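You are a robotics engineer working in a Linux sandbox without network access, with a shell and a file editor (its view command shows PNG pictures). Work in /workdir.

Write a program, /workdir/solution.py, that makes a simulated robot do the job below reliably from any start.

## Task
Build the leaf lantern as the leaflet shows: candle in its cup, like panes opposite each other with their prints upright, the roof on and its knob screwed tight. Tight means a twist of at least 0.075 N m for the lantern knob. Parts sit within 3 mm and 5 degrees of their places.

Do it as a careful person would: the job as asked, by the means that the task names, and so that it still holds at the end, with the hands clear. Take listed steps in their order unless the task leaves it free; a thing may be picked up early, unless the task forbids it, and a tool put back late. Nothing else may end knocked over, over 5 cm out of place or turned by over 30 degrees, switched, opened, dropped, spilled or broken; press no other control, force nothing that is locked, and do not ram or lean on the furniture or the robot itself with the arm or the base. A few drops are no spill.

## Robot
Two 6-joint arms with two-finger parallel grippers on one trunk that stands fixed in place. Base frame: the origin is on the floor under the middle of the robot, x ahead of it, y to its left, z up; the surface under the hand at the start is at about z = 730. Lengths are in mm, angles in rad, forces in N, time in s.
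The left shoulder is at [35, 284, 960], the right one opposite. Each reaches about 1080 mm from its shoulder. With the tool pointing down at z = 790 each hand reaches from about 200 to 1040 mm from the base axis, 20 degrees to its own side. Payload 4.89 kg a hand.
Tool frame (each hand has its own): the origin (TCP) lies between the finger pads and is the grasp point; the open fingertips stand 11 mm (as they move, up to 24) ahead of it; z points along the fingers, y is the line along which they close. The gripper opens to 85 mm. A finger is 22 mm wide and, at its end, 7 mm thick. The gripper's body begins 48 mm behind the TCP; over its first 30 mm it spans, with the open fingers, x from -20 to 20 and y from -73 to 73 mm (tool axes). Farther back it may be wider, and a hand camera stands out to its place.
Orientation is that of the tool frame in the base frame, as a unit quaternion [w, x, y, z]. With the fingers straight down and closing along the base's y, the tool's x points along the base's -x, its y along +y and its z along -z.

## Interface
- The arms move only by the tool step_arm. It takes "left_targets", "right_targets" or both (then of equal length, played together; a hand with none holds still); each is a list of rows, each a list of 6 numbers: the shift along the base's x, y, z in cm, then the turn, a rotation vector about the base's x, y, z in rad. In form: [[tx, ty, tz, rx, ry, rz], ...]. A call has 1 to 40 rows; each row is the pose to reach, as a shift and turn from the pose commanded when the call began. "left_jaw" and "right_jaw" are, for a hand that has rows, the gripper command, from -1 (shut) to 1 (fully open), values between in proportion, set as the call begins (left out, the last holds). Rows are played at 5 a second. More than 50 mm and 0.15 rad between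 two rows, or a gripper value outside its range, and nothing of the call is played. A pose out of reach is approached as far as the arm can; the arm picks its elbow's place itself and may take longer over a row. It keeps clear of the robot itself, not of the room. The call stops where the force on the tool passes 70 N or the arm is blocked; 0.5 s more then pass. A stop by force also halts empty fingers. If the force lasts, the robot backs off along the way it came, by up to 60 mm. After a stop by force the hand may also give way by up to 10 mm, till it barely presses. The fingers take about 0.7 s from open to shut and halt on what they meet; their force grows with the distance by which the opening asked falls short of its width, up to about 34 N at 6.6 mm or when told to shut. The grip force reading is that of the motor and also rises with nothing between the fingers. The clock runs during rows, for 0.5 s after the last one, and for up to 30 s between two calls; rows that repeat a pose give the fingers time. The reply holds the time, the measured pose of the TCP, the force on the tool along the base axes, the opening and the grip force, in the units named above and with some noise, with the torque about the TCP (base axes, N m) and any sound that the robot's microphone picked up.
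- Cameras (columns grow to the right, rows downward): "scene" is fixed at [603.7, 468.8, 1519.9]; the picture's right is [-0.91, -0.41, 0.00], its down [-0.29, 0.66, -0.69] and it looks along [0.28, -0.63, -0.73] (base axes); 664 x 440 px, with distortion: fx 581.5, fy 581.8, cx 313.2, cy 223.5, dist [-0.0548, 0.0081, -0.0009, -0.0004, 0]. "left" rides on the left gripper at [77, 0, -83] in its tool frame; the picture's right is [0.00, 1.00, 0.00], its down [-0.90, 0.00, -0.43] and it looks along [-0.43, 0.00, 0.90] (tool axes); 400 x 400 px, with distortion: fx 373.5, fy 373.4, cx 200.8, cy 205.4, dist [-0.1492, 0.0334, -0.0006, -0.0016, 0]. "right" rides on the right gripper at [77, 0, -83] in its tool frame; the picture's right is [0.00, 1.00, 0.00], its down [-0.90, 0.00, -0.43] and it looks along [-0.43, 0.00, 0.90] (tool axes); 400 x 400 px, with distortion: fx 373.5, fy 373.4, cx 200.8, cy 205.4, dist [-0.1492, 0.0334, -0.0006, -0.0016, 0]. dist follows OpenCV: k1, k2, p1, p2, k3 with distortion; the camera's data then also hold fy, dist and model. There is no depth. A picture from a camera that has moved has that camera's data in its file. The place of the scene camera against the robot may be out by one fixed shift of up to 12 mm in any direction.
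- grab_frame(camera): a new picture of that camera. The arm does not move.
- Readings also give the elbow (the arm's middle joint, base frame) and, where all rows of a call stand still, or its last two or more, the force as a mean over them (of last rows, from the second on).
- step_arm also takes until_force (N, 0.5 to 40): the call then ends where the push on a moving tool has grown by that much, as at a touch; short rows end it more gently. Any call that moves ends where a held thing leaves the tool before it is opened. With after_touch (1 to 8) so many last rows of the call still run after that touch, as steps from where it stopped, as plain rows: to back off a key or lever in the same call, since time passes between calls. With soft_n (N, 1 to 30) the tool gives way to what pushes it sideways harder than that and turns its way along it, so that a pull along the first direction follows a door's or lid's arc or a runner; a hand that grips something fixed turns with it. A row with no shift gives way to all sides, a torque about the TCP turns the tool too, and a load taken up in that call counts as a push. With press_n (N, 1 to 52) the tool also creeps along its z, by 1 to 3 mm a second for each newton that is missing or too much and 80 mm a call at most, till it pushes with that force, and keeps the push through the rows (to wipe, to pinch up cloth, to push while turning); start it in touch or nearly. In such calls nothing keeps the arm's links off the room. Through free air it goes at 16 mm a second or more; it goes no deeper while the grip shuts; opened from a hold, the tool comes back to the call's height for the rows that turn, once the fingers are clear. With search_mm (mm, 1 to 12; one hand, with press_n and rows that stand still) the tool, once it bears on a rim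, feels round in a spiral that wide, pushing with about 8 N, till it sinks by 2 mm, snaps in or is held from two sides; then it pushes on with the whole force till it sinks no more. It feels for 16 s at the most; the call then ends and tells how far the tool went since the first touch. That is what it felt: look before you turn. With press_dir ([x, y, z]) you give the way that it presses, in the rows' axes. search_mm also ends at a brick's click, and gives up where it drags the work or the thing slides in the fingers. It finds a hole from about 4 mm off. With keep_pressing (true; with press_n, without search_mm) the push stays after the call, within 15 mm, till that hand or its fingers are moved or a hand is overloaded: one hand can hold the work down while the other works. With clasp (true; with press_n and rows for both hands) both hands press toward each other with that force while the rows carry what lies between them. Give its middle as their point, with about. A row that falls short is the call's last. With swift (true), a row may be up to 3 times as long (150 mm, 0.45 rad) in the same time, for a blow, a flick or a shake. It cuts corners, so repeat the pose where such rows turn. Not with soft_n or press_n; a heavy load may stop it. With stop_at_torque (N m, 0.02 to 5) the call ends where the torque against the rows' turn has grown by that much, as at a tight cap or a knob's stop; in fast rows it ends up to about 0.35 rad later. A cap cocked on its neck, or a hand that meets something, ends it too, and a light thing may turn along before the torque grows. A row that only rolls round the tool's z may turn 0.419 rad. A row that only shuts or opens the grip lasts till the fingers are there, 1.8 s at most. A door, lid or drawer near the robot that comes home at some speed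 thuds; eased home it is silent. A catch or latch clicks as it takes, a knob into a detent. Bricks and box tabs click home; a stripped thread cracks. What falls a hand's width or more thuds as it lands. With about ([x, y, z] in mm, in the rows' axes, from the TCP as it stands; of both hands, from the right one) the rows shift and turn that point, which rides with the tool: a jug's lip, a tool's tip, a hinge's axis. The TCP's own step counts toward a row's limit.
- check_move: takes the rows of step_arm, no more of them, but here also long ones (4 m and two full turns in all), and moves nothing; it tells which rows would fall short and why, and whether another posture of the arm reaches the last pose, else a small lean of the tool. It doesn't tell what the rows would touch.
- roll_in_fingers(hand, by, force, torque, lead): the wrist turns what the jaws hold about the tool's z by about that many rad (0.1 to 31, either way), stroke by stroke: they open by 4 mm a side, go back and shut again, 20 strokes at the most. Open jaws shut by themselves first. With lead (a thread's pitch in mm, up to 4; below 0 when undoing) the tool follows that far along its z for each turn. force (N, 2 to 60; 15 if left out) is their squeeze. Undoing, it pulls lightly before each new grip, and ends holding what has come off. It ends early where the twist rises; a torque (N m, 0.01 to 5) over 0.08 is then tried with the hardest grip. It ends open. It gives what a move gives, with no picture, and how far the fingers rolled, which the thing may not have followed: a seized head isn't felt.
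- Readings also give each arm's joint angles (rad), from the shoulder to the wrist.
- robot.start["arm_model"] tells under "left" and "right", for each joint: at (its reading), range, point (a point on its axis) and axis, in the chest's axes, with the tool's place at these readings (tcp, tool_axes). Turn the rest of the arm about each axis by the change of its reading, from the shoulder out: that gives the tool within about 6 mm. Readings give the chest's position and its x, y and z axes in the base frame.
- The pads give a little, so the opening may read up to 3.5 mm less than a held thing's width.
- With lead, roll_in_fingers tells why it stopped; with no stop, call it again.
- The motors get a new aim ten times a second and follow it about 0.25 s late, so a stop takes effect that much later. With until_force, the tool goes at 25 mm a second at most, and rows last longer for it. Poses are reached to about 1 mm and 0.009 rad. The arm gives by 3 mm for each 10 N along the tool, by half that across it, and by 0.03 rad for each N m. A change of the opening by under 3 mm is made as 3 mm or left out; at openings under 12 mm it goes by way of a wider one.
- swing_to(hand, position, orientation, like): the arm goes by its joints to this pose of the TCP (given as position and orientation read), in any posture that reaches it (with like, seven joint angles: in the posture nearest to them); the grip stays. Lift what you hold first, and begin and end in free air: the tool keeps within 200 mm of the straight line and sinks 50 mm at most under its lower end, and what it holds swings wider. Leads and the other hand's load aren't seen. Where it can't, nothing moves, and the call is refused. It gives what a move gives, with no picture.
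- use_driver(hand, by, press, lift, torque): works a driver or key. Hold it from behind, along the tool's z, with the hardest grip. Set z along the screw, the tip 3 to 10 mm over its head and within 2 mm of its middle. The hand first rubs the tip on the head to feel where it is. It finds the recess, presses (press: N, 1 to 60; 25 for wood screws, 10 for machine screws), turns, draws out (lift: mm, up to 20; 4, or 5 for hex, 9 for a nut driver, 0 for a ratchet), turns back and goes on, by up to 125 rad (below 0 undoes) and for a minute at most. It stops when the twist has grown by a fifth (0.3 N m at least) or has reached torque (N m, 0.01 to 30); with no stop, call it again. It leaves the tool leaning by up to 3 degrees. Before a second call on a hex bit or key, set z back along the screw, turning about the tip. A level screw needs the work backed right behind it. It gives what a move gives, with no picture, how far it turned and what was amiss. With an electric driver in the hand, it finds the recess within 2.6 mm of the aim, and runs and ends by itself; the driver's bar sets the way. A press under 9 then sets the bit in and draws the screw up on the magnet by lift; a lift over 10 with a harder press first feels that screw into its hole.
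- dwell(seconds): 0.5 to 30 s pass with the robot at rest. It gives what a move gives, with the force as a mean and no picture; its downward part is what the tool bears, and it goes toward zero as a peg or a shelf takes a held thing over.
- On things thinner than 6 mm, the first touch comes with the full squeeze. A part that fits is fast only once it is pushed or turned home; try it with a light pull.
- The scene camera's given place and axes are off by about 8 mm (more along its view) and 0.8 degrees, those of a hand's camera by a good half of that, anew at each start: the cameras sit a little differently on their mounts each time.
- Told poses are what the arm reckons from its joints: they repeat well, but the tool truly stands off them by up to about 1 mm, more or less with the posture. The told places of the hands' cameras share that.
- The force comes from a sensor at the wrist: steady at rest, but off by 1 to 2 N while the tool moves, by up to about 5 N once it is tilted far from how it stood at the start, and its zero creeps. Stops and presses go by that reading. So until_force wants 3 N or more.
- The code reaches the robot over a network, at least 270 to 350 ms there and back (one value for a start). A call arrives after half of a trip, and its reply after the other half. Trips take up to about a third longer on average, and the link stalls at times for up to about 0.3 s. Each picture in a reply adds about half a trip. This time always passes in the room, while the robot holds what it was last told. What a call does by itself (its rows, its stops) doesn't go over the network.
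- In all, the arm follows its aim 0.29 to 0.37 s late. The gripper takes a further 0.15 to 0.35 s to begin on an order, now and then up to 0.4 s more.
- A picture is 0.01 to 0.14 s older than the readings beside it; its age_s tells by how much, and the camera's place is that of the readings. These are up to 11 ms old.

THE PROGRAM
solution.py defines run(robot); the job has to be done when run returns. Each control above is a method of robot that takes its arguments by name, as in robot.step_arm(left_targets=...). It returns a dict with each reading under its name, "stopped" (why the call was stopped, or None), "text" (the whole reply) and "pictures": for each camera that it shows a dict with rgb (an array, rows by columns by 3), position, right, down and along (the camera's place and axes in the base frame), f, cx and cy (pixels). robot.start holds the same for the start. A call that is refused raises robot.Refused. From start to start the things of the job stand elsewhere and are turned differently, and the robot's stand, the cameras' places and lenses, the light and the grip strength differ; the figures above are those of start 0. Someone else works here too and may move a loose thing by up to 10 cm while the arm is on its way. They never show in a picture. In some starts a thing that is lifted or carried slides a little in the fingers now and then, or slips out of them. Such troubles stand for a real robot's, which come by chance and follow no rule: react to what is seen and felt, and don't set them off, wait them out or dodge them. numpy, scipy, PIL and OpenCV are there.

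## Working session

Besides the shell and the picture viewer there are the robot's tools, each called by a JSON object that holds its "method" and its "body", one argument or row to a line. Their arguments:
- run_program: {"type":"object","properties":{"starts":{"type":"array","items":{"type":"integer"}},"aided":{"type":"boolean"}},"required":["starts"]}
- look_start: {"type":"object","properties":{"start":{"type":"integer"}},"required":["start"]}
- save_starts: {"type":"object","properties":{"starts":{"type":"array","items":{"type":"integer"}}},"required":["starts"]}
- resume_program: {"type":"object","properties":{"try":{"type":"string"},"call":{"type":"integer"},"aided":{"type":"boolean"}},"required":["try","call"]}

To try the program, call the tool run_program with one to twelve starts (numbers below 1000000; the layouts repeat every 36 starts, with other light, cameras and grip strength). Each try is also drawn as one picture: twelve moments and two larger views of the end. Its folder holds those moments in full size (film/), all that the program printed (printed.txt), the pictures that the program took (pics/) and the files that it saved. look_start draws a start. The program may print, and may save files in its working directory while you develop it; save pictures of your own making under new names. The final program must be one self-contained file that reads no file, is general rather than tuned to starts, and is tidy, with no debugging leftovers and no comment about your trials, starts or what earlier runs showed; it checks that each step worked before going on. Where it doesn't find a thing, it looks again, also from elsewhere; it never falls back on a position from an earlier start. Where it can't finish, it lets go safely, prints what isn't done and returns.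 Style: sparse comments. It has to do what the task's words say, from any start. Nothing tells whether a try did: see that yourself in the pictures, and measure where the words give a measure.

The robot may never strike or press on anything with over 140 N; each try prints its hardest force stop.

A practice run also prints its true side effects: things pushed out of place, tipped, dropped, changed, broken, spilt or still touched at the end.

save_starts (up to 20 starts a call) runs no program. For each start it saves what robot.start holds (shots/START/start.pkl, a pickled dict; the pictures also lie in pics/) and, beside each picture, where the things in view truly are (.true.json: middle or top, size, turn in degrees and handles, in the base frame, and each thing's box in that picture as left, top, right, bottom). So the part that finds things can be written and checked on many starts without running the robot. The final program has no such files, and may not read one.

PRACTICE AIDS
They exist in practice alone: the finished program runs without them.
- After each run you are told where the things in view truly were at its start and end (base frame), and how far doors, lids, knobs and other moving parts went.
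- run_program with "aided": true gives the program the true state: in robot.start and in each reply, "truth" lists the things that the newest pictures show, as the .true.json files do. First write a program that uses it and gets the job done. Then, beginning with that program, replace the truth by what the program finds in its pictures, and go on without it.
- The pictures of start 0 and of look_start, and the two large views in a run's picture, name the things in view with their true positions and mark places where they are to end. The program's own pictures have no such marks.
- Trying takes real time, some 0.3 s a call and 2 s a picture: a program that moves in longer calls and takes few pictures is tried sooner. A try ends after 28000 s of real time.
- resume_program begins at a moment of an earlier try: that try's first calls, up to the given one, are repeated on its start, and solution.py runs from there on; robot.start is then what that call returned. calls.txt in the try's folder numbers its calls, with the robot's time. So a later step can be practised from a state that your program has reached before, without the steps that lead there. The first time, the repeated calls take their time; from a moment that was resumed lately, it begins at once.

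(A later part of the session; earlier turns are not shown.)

```bash
cd /workdir && cat src/d_scout.py
```

```text
# ---------------------------------------------------------------- finding things

KIT = {"base": 1, "roof": 1, "cup": 1, "candle": 1, "knob": 1, "post": 4, "pane": 4}
# Poses of the left hand for a look over the board, z counted from the board; the right hand's are their mirror images.
SURVEY = [(700, 215, 400, 0, 0), (660, 60, 400, 0, 0), (740, 380, 400, 0, 0), (560, 240, 400, 0, 0), (820, 150, 400, 0, 8)]
# Yaw and tilt of the left hand for close looks at a spot, best first.
CLOSE_LOOKS = [(70, 15), (0, 0), (-10, 35), (-100, 15), (-85, 35), (-125, 5), (-75, 0), (105, 5), (-50, 25)]


class Scout:
    """Moves the empty hands about and keeps a model of what is on the table."""

    def __init__(self, robot):
        self.robot, self.arms = robot, [Arm(robot, name) for name in HANDS]
        self.level, self.board, self.base = TABLE + BOARD, None, None
        self.scene, self.placed, self.watching = [], [], False
        self.fixtures = [Part("unexplored", (800, 0, TABLE), solids=[box(500, 800, 0, 125, keep=nothing)])]

    def parts(self, kind):
        return [part for part in self.scene if part.kind == kind]

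    def other(self, arm):
        return self.arms[arm is self.arms[0]]

    def terrain(self, *without, floor=-BOARD):
        return Terrain([part for part in self.fixtures + self.scene if part not in without], self.level + floor)

    def parking(self, arm):
        """Where a hand rests: aside, and while the other builds, with its camera on the lantern."""
        if self.watching:
            return arm.viewpoint(self.base.pos + 110 * UP, 540, -45 * arm.side, 40)
        return vec(520, arm.side * 430, 1050, 0, 0)

    def parked(self, arm):
        return norm(arm.pos - self.parking(arm)[:3]) < 30

    def go(self, arm, goal, jaw=None):
        """Brings a hand to a pose, or as near as is safe, over the top of everything; the other makes way first."""
        other = self.other(arm)
        if not self.parked(other):
            self.move(other, self.parking(other), 85)
        self.move(arm, goal, jaw)

    def move(self, arm, goal, jaw=None):
        terrain, width = self.terrain(floor=55), max(arm.width, jaw or 0)
        goal = terrain.within_reach(arm, goal, width)
        path = np.array([terrain.within_reach(arm, pose, width) for pose in terrain.route(arm, arm.pose, goal, width)])
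        legs = [(path[0], 25)] * bool(path[0, 2] > arm.pos[2] + 2) + [(path, 40)]
        stop = arm.travel(legs + [(goal, 20)] * bool(norm(path[-1] - goal) > 2), jaw=jaw)
        if stop and norm(arm.pos - goal[:3]) > 25:
            raise Trouble(f"the {arm.name} hand was held up on its way")

    def view_from(self, arm, pose, jaw=85):
        self.go(arm, pose, jaw)
        return arm.look()

    def survey(self, poses):
        """Pictures from these poses on either side of the base."""
        middle = vec(0, self.base.pos[1] if self.base else 0, self.level, 0, 0)
        for arm, pose in itertools.product(self.arms, poses):
            yield self.view_from(arm, middle + pose * vec(1, arm.side, 1, arm.side, 1))

    def rounds(self):
        """Ever more pictures of the whole board, also of what lies behind the lantern."""
        x, views = self.base.pos[0], []
        first = [(x - 70, 130, 400, 0, 0), (x + 10, 230, 400, 0, 0)] + [(x + 110, 150, 270, -90, 10)] * bool(self.placed)
        for poses in first, SURVEY[:3], SURVEY[3:]:
            views += self.survey(poses)
            yield views

    def inspect(self, spot, covers, aside):
        """Four close pictures of a spot, from where the covers hide it least."""
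        arm, terrain = self.arms[int(spot[1] > self.base.pos[1] / 2)], self.terrain(floor=55)

        def hidden(pose):
            eye = pose[:3] + tool_axes(pose) @ CAMERA_AT
            return np.any([cover.hides(spot + circle(14), eye, 0) for cover in covers], 0).mean() > 0.3

        poses = [arm.viewpoint(spot, 260, arm.side * yaw + aside, tilt) for yaw, tilt in CLOSE_LOOKS]
        poses = sorted((terrain.within_reach(arm, pose, 85) for pose in poses), key=hidden)[:4]
        return [self.view_from(arm, pose) for pose in sorted(poses, key=lambda pose: arm.side * pose[3])]

    def candidates(self, kind, views, count):
        """Parts of this kind that the pictures show standing on the board, best first."""
        period, kept = SYMMETRY[kind], []
        yaws = np.arange(0, period, 4 if kind == "pane" else 7.5) if kind in ("base", "roof", "pane") else [0]
        span, swing = {"post": (14, 45), "knob": (6, 0)}.get(kind, (6, 5 * bool(period)))
        lean = 1.5 * (kind == "pane")
        for _, part in sweep(views, Part(kind, self.level * UP), self.level + vec(*SECTIONS[kind]), yaws):
            on_board = cv2.pointPolygonTest(self.board, tuple(part.pos[:2]), True) > -3
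            if len(kept) < count and on_board and not any(overlap(part, other) for other in kept + self.scene):
                top = part.world((0, 0, SECTIONS[kind][-1]))
                share = fit(part, views, self.scene, vec(span, span, 0, 0, 0, swing), vec(9, 9, 0, lean, lean, swing), pivot=top)
                kept += [part] * (share > 0.5)
        return kept

    def refine(self, part, views, span, lean=0.0, least=0.62):
        """Measures a part's place on its level anew; leaves it as it was unless the pictures bear the result out."""
        before = part.pos, part.axes
        swing = {"knob": 15}.get(part.kind, span / 2 * bool(SYMMETRY[part.kind]))
        pivot = part.world((0, 0, SECTIONS[part.kind][-1]))
        share = fit(part, views, self.scene, vec(span, span, 0, 0, 0, swing), vec(9, 9, 0, lean, lean, swing), pivot=pivot)
        if share < least:
            part.pos, part.axes = before
        return share >= least

    def find_base(self):
        self.base = None
        for pose in SURVEY:
            for view in self.survey([pose]):
                self.board = board_outline([view], self.level, [])
                for part in self.candidates("base", [view], 1):
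                    if view.shows(part.world(part.corners), border=-10).all():
                        self.base = part
                        return
        raise Trouble("the base was not found")

    def calibrate(self):
        """Measures how each hand's camera sits, and gives both hands the same idea of the room."""
        for arm in self.arms:
            for _ in range(3):
                top = self.base.world((0, 0, 26))
                views = [self.view_from(arm, arm.viewpoint(top, distance, arm.side * yaw, tilt)) for distance, yaw, tilt
                         in ((330, 0, 0), (235, 70, 0), (235, -20, -15), (235, -105, 0), (270, -20, 24))]
                seen = copy.copy(self.base)
                if calibrate(seen, views) > 0.6:
                    break
                arm.mount[:] = 0
                self.find_base()
            else:
                raise Trouble(f"the {arm.name} camera could not be measured")
            if arm is self.arms[0]:
                self.base, self.level = seen, seen.pos[2]
            elif norm(self.base.pos - seen.pos) < 5:
                arm.bias += self.base.pos - seen.pos
                arm.read(arm.reply)
            else:
                self.base.pos, self.base.axes = np.r_[seen.pos[:2], self.level], seen.axes
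        self.base.axes = rot_z(wrap(self.base.yaw, 90))

    def find_kit(self):
        """Finds all the parts; gives the pictures that show them."""
        for views in self.rounds():
            self.scene, self.board = [self.base], board_outline(views, self.level, [self.base.pos[:2]])
            for kind, count in list(KIT.items())[1:]:
                self.scene += self.candidates(kind, views, count)
            missing = [kind for kind, count in KIT.items() if len(self.parts(kind)) < count]
            if not missing:
                break
        else:
            raise Trouble("not found: " + ", ".join(missing))
        self.scene += [Part(part.kind + " rack", part.pos, part.axes) for part in self.parts("post") + self.parts("pane")]
        outline = self.board[:, 0]
        slab = Solid([(x, y, z) for x, y in outline for z in (-BOARD, 0)], keep=nothing)
        self.fixtures = [Part("board", self.level * UP, solids=[slab])]
        self.fixtures += [Part("leaflet", (outline[:, 0].max() + 20 * step + 100, 0, TABLE),
                               solids=[box(100, 800, 0, 43 * step, keep=nothing)]) for step in range(1, 8)]
        self.watching = True
        return views

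    def redness(self, pane, views):
        points = pane.world(lattice(np.arange(-28, 29, 2), [0], np.arange(30, 80, 2)))
        total, weight = 0.0, 1e-6
        for view in views:
            seen = points[view.shows(points, [part for part in self.scene if part is not pane])]
            facing = abs(pane.local(view.eye)[1]) / norm(view.eye - pane.pos)
            total += facing ** 2 * view.plan(view.tones[..., 0].copy(), seen).sum()
            weight += facing ** 2 * len(seen)
        return total / weight

    def watch(self, busy):
        """The resting hand's picture of the lantern, set true against the base, and whether that stands in its place."""
        view, was = self.other(busy).look(), copy.copy(self.base)
        view.blinds.append(Part("hand", busy.pos, busy.axes, finger_solids(busy.width) + GRIPPER))
        steady = self.refine(self.base, [view], 6) and norm(self.base.pos - was.pos) < 4.5
        view.told = view.told + (was.pos - self.base.pos) * steady
        self.base.pos, self.base.axes = was.pos, was.axes
        return view, steady

    def follow(self, part, views):
        """Looks whether a loose thing has been moved, and if so, notes its new place."""
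        was = copy.copy(part)
        if not self.refine(part, views, 8):
            self.scene.remove(part)
            for found in self.candidates(part.kind, views, 1):
                part.pos, part.axes = found.pos, rot_z(was.yaw + wrap(found.yaw - was.yaw, SYMMETRY[part.kind] or 1))
            self.scene.append(part)
        if norm(part.pos - was.pos) < 2.5 and abs(wrap(part.yaw - was.yaw)) < 2.5:
            part.pos, part.axes = was.pos, was.axes
            return False
        for rider in self.placed * (part is self.base):
            rider.pos, rider.axes = part.world(was.local(rider.pos)), part.axes @ was.axes.T @ rider.axes
        return True

    def settle(self, part, views):
        """Measures a part that is free to shift and lean; gives the share of its outline that the pictures bear out."""
        spin = SYMMETRY[part.kind] > 30
        spans, sigma = vec(3, 3, 3, 4, 4, 8 * spin), vec(5, 5, 5, 8, 8, 20 * spin)
        return fit(part, views, self.scene, spans, sigma, part.axes, part.middle, 4000)

    def identify(self, kind, views, spot, guesses, covers):
        """The part of this kind that close pictures of a spot show there, if they show one."""
        terrain, ground = self.terrain(), Terrain(self.fixtures[:1], self.level - BOARD)

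        def merit(part):
            share = self.settle(part, views)
            corners = part.world(part.corners)
            unsupported = max(ground.lack(corners, 0), -terrain.lack(corners, 25))
            return share + 0.2 * hallmark(views, part) - min(part.lean, 100) / 1500 - 0.05 * np.clip(unsupported - 1.5, 0, 5)

        found = [copy.copy(guess) for guess in guesses if norm(guess.middle - spot) < 80]
        found += postures(views, kind, covers, spot, terrain)
        found = sorted(sorted(found, key=merit)[-8:], key=merit)[-3:]
        best = max(found + [part.flipped() for part in found if kind in ("cup", "candle", "post")], key=merit)
        return best if merit(best) > 0.75 else None

    def find_again(self, part, guesses):
        """Searches for a part that is not where it should be, however it lies now; guesses are likely poses."""
        self.scene.remove(part)
        self.watching, back = False, self.board[..., 0].max() + 25
        for views, aside in zip(self.rounds(), (0, 25, -25)):
            for loose in [other for other in self.scene if KIT.get(other.kind) == 1 and other not in self.placed]:
                self.follow(loose, views)
            covers = [other for other in self.scene if other.kind in KIT and other is not self.base]
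            spots = [guess.middle for guess in guesses if self.settle(copy.copy(guess), views) > 0.65]
            spots += [spot for spot in glimpses(views, part.kind, covers, self.terrain()) if spot[0] < back][:3]
            for spot in spots + [np.r_[part.pos[:2], self.terrain().under(part.pos, 20) + 15]]:
                found = self.identify(part.kind, self.inspect(spot, covers, aside), spot, guesses, covers)
                if found:
                    part.pos, part.axes, self.watching = found.pos, found.axes, True
                    self.scene.append(part)
                    return
        raise Trouble(f"the {part.kind} was not found again")


def overlap(part, other):
    core = part.world([(0, 0, z) for z in SECTIONS[part.kind]])
    return other.kind in KIT and other.distance(core).min() < (8 if part.kind == other.kind else 0)
```

```bash
cd /workdir && cat src/c_arm.py; cat mk.sh; cat src/z_log.py; cat src/dev_drop.py
```

```text
# ---------------------------------------------------------------- arms

CAMERA_AT = vec(77, 0, -83)
CAMERA_AXES = rot_y(-25.5) @ rot_z(90)
SLIDE = 18.0
BOWL = np.concatenate([circle(np.sin(a), n) - np.cos(a) * UP for a, n in ((0, 1), (0.5, 6), (1.0, 10), (1.5, 12))])
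HAND_POINTS = np.concatenate([
    lattice((-20, 0, 20), np.arange(-66, 67, 12), (-62, -80)),
    lattice((-18, 0, 18), np.arange(-36, 37, 12), [-48]),
    lattice((-53, -40), (-17, 0, 17), (-80, -100, -120)),
    lattice((58, 72, 86, 100), (-15, 0, 15), (-77, -97, -117)),
    lattice((30, 45), (-6, 6), [-100]),
    *(circle(radius, 16) - depth * UP for radius, depth in ((38, 90), (40, 115), (40, 140), (45, 165), (45, 190)))])


class Arm:
    def __init__(self, robot, name):
        self.robot, self.name, self.side = robot, name, HANDS[name]
        model = robot.start["arm_model"][name]
        point = np.array(model["point"]) + robot.start["chest position"]
        side = np.array(model["axis"][1])
        self.shoulder, self.offset = point[0], (point[6] - point[0]) @ side
        self.upper, self.fore = (norm(np.cross(point[b] - point[a], side)) for a, b in ((1, 3), (3, 4)))
        tcp = np.array(model["tcp"]) + robot.start["chest position"]
        self.hand_length, self.wrist_length = (abs((tcp - point[5]) @ model["axis"][k]) for k in (6, 5))
        self.mount, self.bias, self.skew = np.zeros(6), np.zeros(3), np.zeros(6)
        self.load, self.hold = None, None
        self.read(robot.start)
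        self.rebase()

    def read(self, reply):
        self.reply = reply
        w, x, y, z = reply[self.name + "_orientation"]
        self.pos = reply[self.name + "_position"] + self.skew[:3] + self.bias
        self.axes = turn(self.skew[3:]) @ Rotation.from_quat([x, y, z, w]).as_matrix()
        self.force = np.array(reply.get(self.name + "_mean force", reply[self.name + "_contact_force"]), float)
        self.width = reply[self.name + "_grip_width"]
        joints = np.degrees(reply[self.name + "_joint angles"])
        wound = self.side * (joints[-1] - joints[0])  # the joints tell on which whole turn the hand's yaw is
        yaw = wound + wrap(heading(self.axes[:, 1]) - 90.0 - wound)
        self.pose = np.r_[self.pos, yaw, np.degrees(np.arctan2(-self.axes[2, 0], -self.axes[2, 2]))]
        if self.load:
            self.load.pos, self.load.axes = self.pos + self.axes @ self.hold[0], self.axes @ self.hold[1]

    def rebase(self):
        self.aim = self.pose.copy()
        self.origin = self.pos.copy(), self.axes.copy()

    def take(self, part):
        """Notes how the part now sits in the hand."""
        self.load, self.hold = part, ((part.pos - self.pos) @ self.axes, self.axes.T @ part.axes)

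    def look(self):
        """Takes a picture, and keeps the tool's readings in step with the camera's."""
        view = View(self.robot.grab_frame(camera=self.name)["pictures"][self.name], self.mount, self.bias)
        axes = view.told_axes @ CAMERA_AXES.T
        hand = Part("hand", view.told - axes @ CAMERA_AT, axes, finger_solids(self.width))
        self.skew += 0.5 * np.r_[hand.pos - self.pos, Rotation.from_matrix(axes @ self.axes.T).as_rotvec()]
        self.read(self.reply)
        view.blinds = [hand]
        return view

    def links(self, pose):
        """The reach to spare in mm, the arm's heading, and the places of its three wrist joints."""
        along = tool_axes(pose)[:, 2]
        wrist = pose[:3] - along * self.hand_length
        out = (wrist - self.shoulder)[:2]
        angle = heading(out) - np.degrees(np.arcsin(np.clip(self.offset / norm(out), -1, 1)))
        side = rot_z(angle)[:, 1]
        link = np.cross(along, side)
        inner = wrist - link / norm(link) * self.wrist_length
        joints = np.array([wrist, inner, inner - side * self.offset])
        return self.upper + self.fore - norm(joints[2] - self.shoulder), angle, joints

    def slack(self, pose):
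        """The reach to spare in mm; below zero also where the last joint would run out of turn."""
        spare, angle, joints = self.links(pose)
        roll = angle - pose[3] + wrap(heading((joints[1] - joints[0]) @ tool_axes(pose) * (1, -1, 1)) + pose[3] - angle)
        return spare if abs(roll) < 160 else -100.0

    def body(self, pose, width, load=()):
        """Points on the hand, the wrist and the load (given in the tool's frame) at this pose."""
        tip, half = fingertip(width), width / 2
        steps = ((0, 0), (7, 0), (13, 6), (0, 14), (13, 14), (0, 28), (15, 28), (21, 38), (31, 48))
        fingers = [(x, side * (half + out), tip - back) for out, back in steps for x in (-11, 0, 11) for side in (-1, 1)]
        points = np.concatenate([fingers, HAND_POINTS, np.reshape(load, (-1, 3))])
        joints = self.links(pose)[2]
        joints = np.concatenate([joints, (joints[1:] + joints[:-1]) / 2])
        return np.concatenate([pose[:3] + points @ tool_axes(pose).T, (joints[:, None] + 62 * BOWL).reshape(-1, 3)])

    def play(self, poses, jaw=None, **options):
        """Runs through the poses; tells why it stopped early, if it did."""
        for chunk in np.array_split(poses, -(-len(poses) // 40)):
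            pos, axes = self.origin
            rows = [np.r_[(q[:3] - pos) / 10, Rotation.from_matrix(tool_axes(q) @ axes.T).as_rotvec()].tolist()
                    for q in chunk]
            call = {self.name + "_targets": rows, **options}
            if jaw is not None:
                call[self.name + "_jaw"] = float(np.clip(jaw / 42.5 - 1, -1, 1))
            reply = self.robot.step_arm(**call)
            self.read(reply)
            stop = reply["stopped"] or ("out of reach" if "out of reach" in reply["text"] else None)
            if stop:
                self.rebase()
                return stop
            self.aim, self.origin = chunk[-1].copy(), (chunk[-1, :3].copy(), tool_axes(chunk[-1]))
        return None

    def follow(self, legs, jaw=None, settle=2, **options):
        """Moves the aim along (poses, mm per row) legs, with a short halt between them."""
        poses, last = [], self.aim
        for leg, step in legs:
            path = np.vstack([last, leg])
            gaps = np.diff(path, axis=0)
            cost = np.maximum(np.linalg.norm(gaps[:, :3], axis=1) / step, np.linalg.norm(gaps[:, 3:], axis=1) / 7)
            cost = np.r_[0, np.cumsum(cost + 1e-6)]
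            marks = np.linspace(0, cost[-1], int(np.ceil(cost[-1])) + 1)[1:]
            last = path[-1]
            poses += [*np.transpose([np.interp(marks, cost, column) for column in path.T])] + [last] * (step > 10)
        return self.play(np.array(poses + [last] * settle), jaw, **options)

    def travel(self, legs, **options):
        """Like follow, but from where the tool is measured to be; for free air only."""
        self.rebase()
        return self.follow(legs, **options)

    def grip(self, width):
        return self.play(np.array([self.aim] * 4), width)

    def viewpoint(self, target, distance, yaw, tilt=0.0):
        """A pose within reach from which the camera has the target a little above the picture's middle."""
        for share, lean in itertools.product((1, 0.7, 0.4, 0), np.arange(tilt, 46, 3)):
            pose = vec(0, 0, 0, share * yaw, lean)
            pose[:3] = target - tool_axes(pose) @ (CAMERA_AT + rot_y(-19.5)[:, 2] * distance)
            if self.slack(pose) > 15:
                break
        return pose


# ---------------------------------------------------------------- keeping clear

class Terrain:
    """The heights of the things on the table, seen from above."""
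    CORNER, SIZE = vec(300, -800), (1000, 1600)

    def __init__(self, parts, floor):
        self.heights, self.grown = np.full(self.SIZE, floor, np.float32), {}
        bodies = [part.world(solid.corners) for part in parts for solid in part.solids]
        for corners in sorted(bodies, key=lambda c: c[:, 2].max()):
            if corners[:, 2].max() > floor:
                outline = cv2.convexHull(np.int32(np.round(corners[:, :2] - self.CORNER))[:, ::-1].copy())
                cv2.fillConvexPoly(self.heights, outline, float(corners[:, 2].max()))

    def under(self, points, margin):
        """The greatest height within the margin of each point."""
        if margin not in self.grown:
            disc = cv2.getStructuringElement(cv2.MORPH_ELLIPSE, (2 * margin + 1, 2 * margin + 1))
            self.grown[margin] = cv2.dilate(self.heights, disc)
        cells = np.clip(np.round(points[..., :2] - self.CORNER), 0, np.subtract(self.SIZE, 1)).astype(int)
        return self.grown[margin][cells[..., 0], cells[..., 1]]

    def lack(self, points, margin):
        """How much higher the points must be to clear all that lies within the margin of them."""
        return float((self.under(points, margin) - points[:, 2]).max())

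    def room(self, points):
        """The sideways room that the points have on their way straight down, up to 12 mm."""
        return next((margin for margin in (12, 8, 5, 3, 1) if self.lack(points, margin) < -1.5), 0)

    def within_reach(self, arm, pose, width):
        """The pose, raised over what is there and drawn in till the arm reaches it."""
        pose, inward = pose.copy(), (arm.shoulder - pose[:3])[:2]
        for _ in range(30):
            pose[2] += max(self.lack(arm.body(pose, width), 10) + 12, 0)
            if arm.links(pose)[0] > 8:
                break
            pose[:2] += 6 * inward / norm(inward)
        return pose

    def route(self, arm, start, goal, width, load=()):
        """The lowest way from above one pose to above another that clears everything."""
        count = int(max(norm(goal[:2] - start[:2]) / 12, norm(goal[3:] - start[3:]) / 4, 1)) + 2
        path = np.linspace(start, goal, count)
        need = np.array([q[2] + self.lack(arm.body(q, width, load), 10) + 12 for q in path])
        need = maximum_filter(need, 3)
        need[[0, -1]] = np.maximum(need[[0, -1]], path[[0, -1], 2])
        need = (need - 18 * abs(np.arange(count)[:, None] - np.arange(count))).max(1)
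        path[:, 2] = np.minimum(np.maximum.accumulate(need), np.maximum.accumulate(need[::-1])[::-1])
        return path


def bulk(part, hold):
    """Points that fill a held part, also after a slide in the fingers, in the tool's frame."""
    points = lattice(*(np.linspace(a, b, int((b - a) / 14) + 2) for a, b in zip(part.corners.min(0), part.corners.max(0))))
    points = points[part.distance(part.world(points)) < 10]
    return hold[0] + np.concatenate([points, points - SLIDE * UP]) @ hold[1].T


def hold_at(pose, part):
    axes = tool_axes(pose)
    return (part.pos - pose[:3]) @ axes, axes.T @ part.axes


def held_at(pose, hold):
    axes = tool_axes(pose)
    return pose[:3] + axes @ hold[0], axes @ hold[1]


def pose_for(hold, foot, yaw):
    """The pose at which a held part stands upright with its foot and heading as given."""
    pose = vec(0, 0, 0, 0, np.degrees(np.arctan2(-hold[1][0, 2], -hold[1][2, 2])))
    pose[3] = yaw - heading(tool_axes(pose) @ hold[1][:, 0])
    pose[:3] = foot - tool_axes(pose) @ hold[0]
    return pose
#!/bin/bash
cd /workdir
if [ "$1" = final ]; then cat src/[a-y]_*.py > solution.py; else cat src/[a-y]_*.py $1 src/z_log.py > solution.py; fi
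python3 -m py_compile solution.py && wc -l solution.py


# ---- development logging
import pickle as _pickle, traceback as _tb, re as _re
_LOG = open('log.txt', 'w', buffering=1); _N = [0]; _VIEWS = []
def _r(v, n=1): return np.round(np.asarray(v, float), n).tolist()
def _log(*a): print(*a, file=_LOG)
class _Robot:
    def __init__(s, r): s._r = r; s.start = r.start; s.Refused = r.Refused
    def __getattr__(s, name):
        def call(**k):
            o = getattr(s._r, name)(**k); _N[0] += 1
            if name == 'grab_frame':
                _log(f'  #{_N[0]} pic', k['camera'])
                s.truth = o.get('truth'); return o
            h = 'left' if 'left_targets' in k or k.get('hand') == 'left' else 'right'
            extra = {a: (round(b, 2) if isinstance(b, float) else b) for a, b in k.items() if 'targets' not in a}
            odd = [l for l in o['text'].splitlines() if 'joints allow' not in l and not _re.match(r'\s*(t|left_|right_|chest)\w*[ :]', l) and l.strip()]
            _log(f"  #{_N[0]} t{o['t']:.0f} {h[0]} n{len(k.get(h + '_targets', []))}", extra or '', _r(o[h + '_position']), 'F', _r(o.get(h + '_mean force', o[h + '_contact_force'])), 'T', _r(o[h + '_torque'], 3), 'w', o[h + '_grip_width'], ' | '.join(odd)[:400])
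            return o
        return call
_fit = fit
def fit(part, views, scene, spans, sigma, *a, **k):
    p, ax = part.pos.copy(), part.axes.copy()
    q = _fit(part, views, scene, spans, sigma, *a, **k)
    _log('    fit', part.kind, 'v', [v.n for v in views], 'share %.2f' % q, 'pos', _r(part.pos, 2), 'moved', _r(part.pos - p, 2), 'rot', _r(np.degrees(Rotation.from_matrix(part.axes @ ax.T).as_rotvec()), 2), 'yaw %.1f' % part.yaw, 'lean', _r(np.degrees(part.axes[:2, 2])))
    _FITS.append(dict(views=[v.n for v in views], kind=part.kind, before=(p, ax), after=(part.pos.copy(), part.axes.copy()), share=q, spans=spans, sigma=sigma, a=a, k=k, scene=[(s.kind, s.pos.copy(), s.axes.copy()) for s in scene if s is not part and s.kind in SHAPES]))
    return q
_FITS = []
_look = Arm.look
def _look2(s):
    v = _look(s); v.n = _N[0]; b = v.blinds[0]
    T = getattr(s.robot, 'truth', None)
    if s.load and T:
        h = max(q.corners[:, 2].max() for q in s.load.solids); c = s.load.world((0, 0, h / 2))
        t = min([t for t in T if s.load.kind in t['name']] or T, key=lambda t: norm(t['centre'] - c))
        _log('    TRUE', t['name'], 'off', _r((t['centre'] - c) @ rot_z(s.pose[3])), 'tilt', t['tilt'], 'mine %.1f' % np.degrees(np.arccos(min(s.load.axes[2, 2], 1))), 'yaw %.1f' % wrap(t['yaw'] - s.load.yaw, 90))
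    _VIEWS.append(dict(view=None, n=v.n, hand=s.name, width=s.width, tool=(b.pos, b.axes), truth=getattr(s.robot, 'truth', None), load=s.load and s.load.kind, jpg=cv2.imencode('.png', v.rgb.astype(np.uint8))[1], told=v.told.copy(), told_axes=v.told_axes, focal=v.focal, middle=v.middle, dist=v.dist, mount=v.mount.copy(), blinds=v.blinds))
    return v
Arm.look = _look2
_play = Arm.play
def _play2(s, poses, *a, **k):
    o = _play(s, poses, *a, **k)
    if not o: _log('    err', _r(s.pose - s.aim, 2))
    return o
Arm.play = _play2
def _show(x):
    if isinstance(x, Part): return f'{x.kind}@{_r(x.pos)}' + (f'lean{x.lean:.0f}' if x.lean > 3 else '')
    if isinstance(x, Arm): return x.name
    if isinstance(x, (bool, np.bool_)): return bool(x)
    if isinstance(x, (np.ndarray, float)): return _r(x, 2)
    if isinstance(x, (tuple, list)): return [_show(y) for y in x]
    return x if isinstance(x, (str, int, type(None))) else '.'
def _trace(name):
    f = getattr(Builder, name)
    def g(s, *a, **k):
        _log('>', name, _show(a))
        o = f(s, *a, **k)
        _log('<', name, _show(o))
        return o
    setattr(Builder, name, g)
for _n in 'find_base calibrate find_kit find_again plan pick check_hold carry insert assemble tighten verify identify set_down follow watch'.split():
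    if hasattr(Builder, _n): _trace(_n)
_run = run
def run(robot):
    try: _run(_Robot(robot))
    except Exception:
        _log(_tb.format_exc()); print(_tb.format_exc()[-400:])
    finally:
        import resource; _log('MEM', resource.getrusage(0).ru_maxrss // 1000, 'cpu', round(resource.getrusage(0).ru_utime))
        _pickle.dump(dict(fits=_FITS, views={d['n']: dict(d, blinds=[(b.pos, b.axes, [q.corners for q in b.solids]) for b in d['blinds']]) for d in _VIEWS}), open('data.pkl', 'wb'))

# ---- dev: deliberate drops to practise the recovery
_rng = np.random.default_rng()
_DROPS = {'cup': 1, 'candle': 1, 'post': 2, 'pane': 0, 'roof': 0, 'knob': 1}
_carry, _play0, _assemble = Builder.carry, Arm.play, Builder.assemble
def _carry2(s, arm, goal):
    k = arm.load.kind
    if _DROPS[k] and norm(goal[:2] - arm.pos[:2]) > 40 and arm.load not in _dropped:
        _DROPS[k] -= 1; _dropped.append(arm.load); arm.drop = _rng.uniform(0.2, 0.7 if k == 'knob' else 1.0)
    return _carry(s, arm, goal)
_dropped = []
def _play1(s, poses, jaw=None, **o):
    f = getattr(s, 'drop', None)
    if not f: return _play0(s, poses, jaw, **o)
    s.drop = None
    _play0(s, poses[:max(int(f * len(poses)), 2)])
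    _log('DROP', s.load.kind, round(f, 2), _r(s.load.pos))
    s.grip(s.width + 12); s.grip(0)
    return 'dropped'
_count = [0]
def _assemble2(s, part):
    _count[0] += 1
    try: _assemble(s, part)
    except Trouble as e:
        _log('TROUBLE', e); print('TROUBLE', e); s.watching = True
        if part.kind in ('roof', 'knob'): raise
    if _count[0] == 6 and sum(p.kind == 'post' for p in s.placed) < 4: raise Trouble('posts missing')
Builder.carry, Arm.play, Builder.assemble = _carry2, _play1, _assemble2
```

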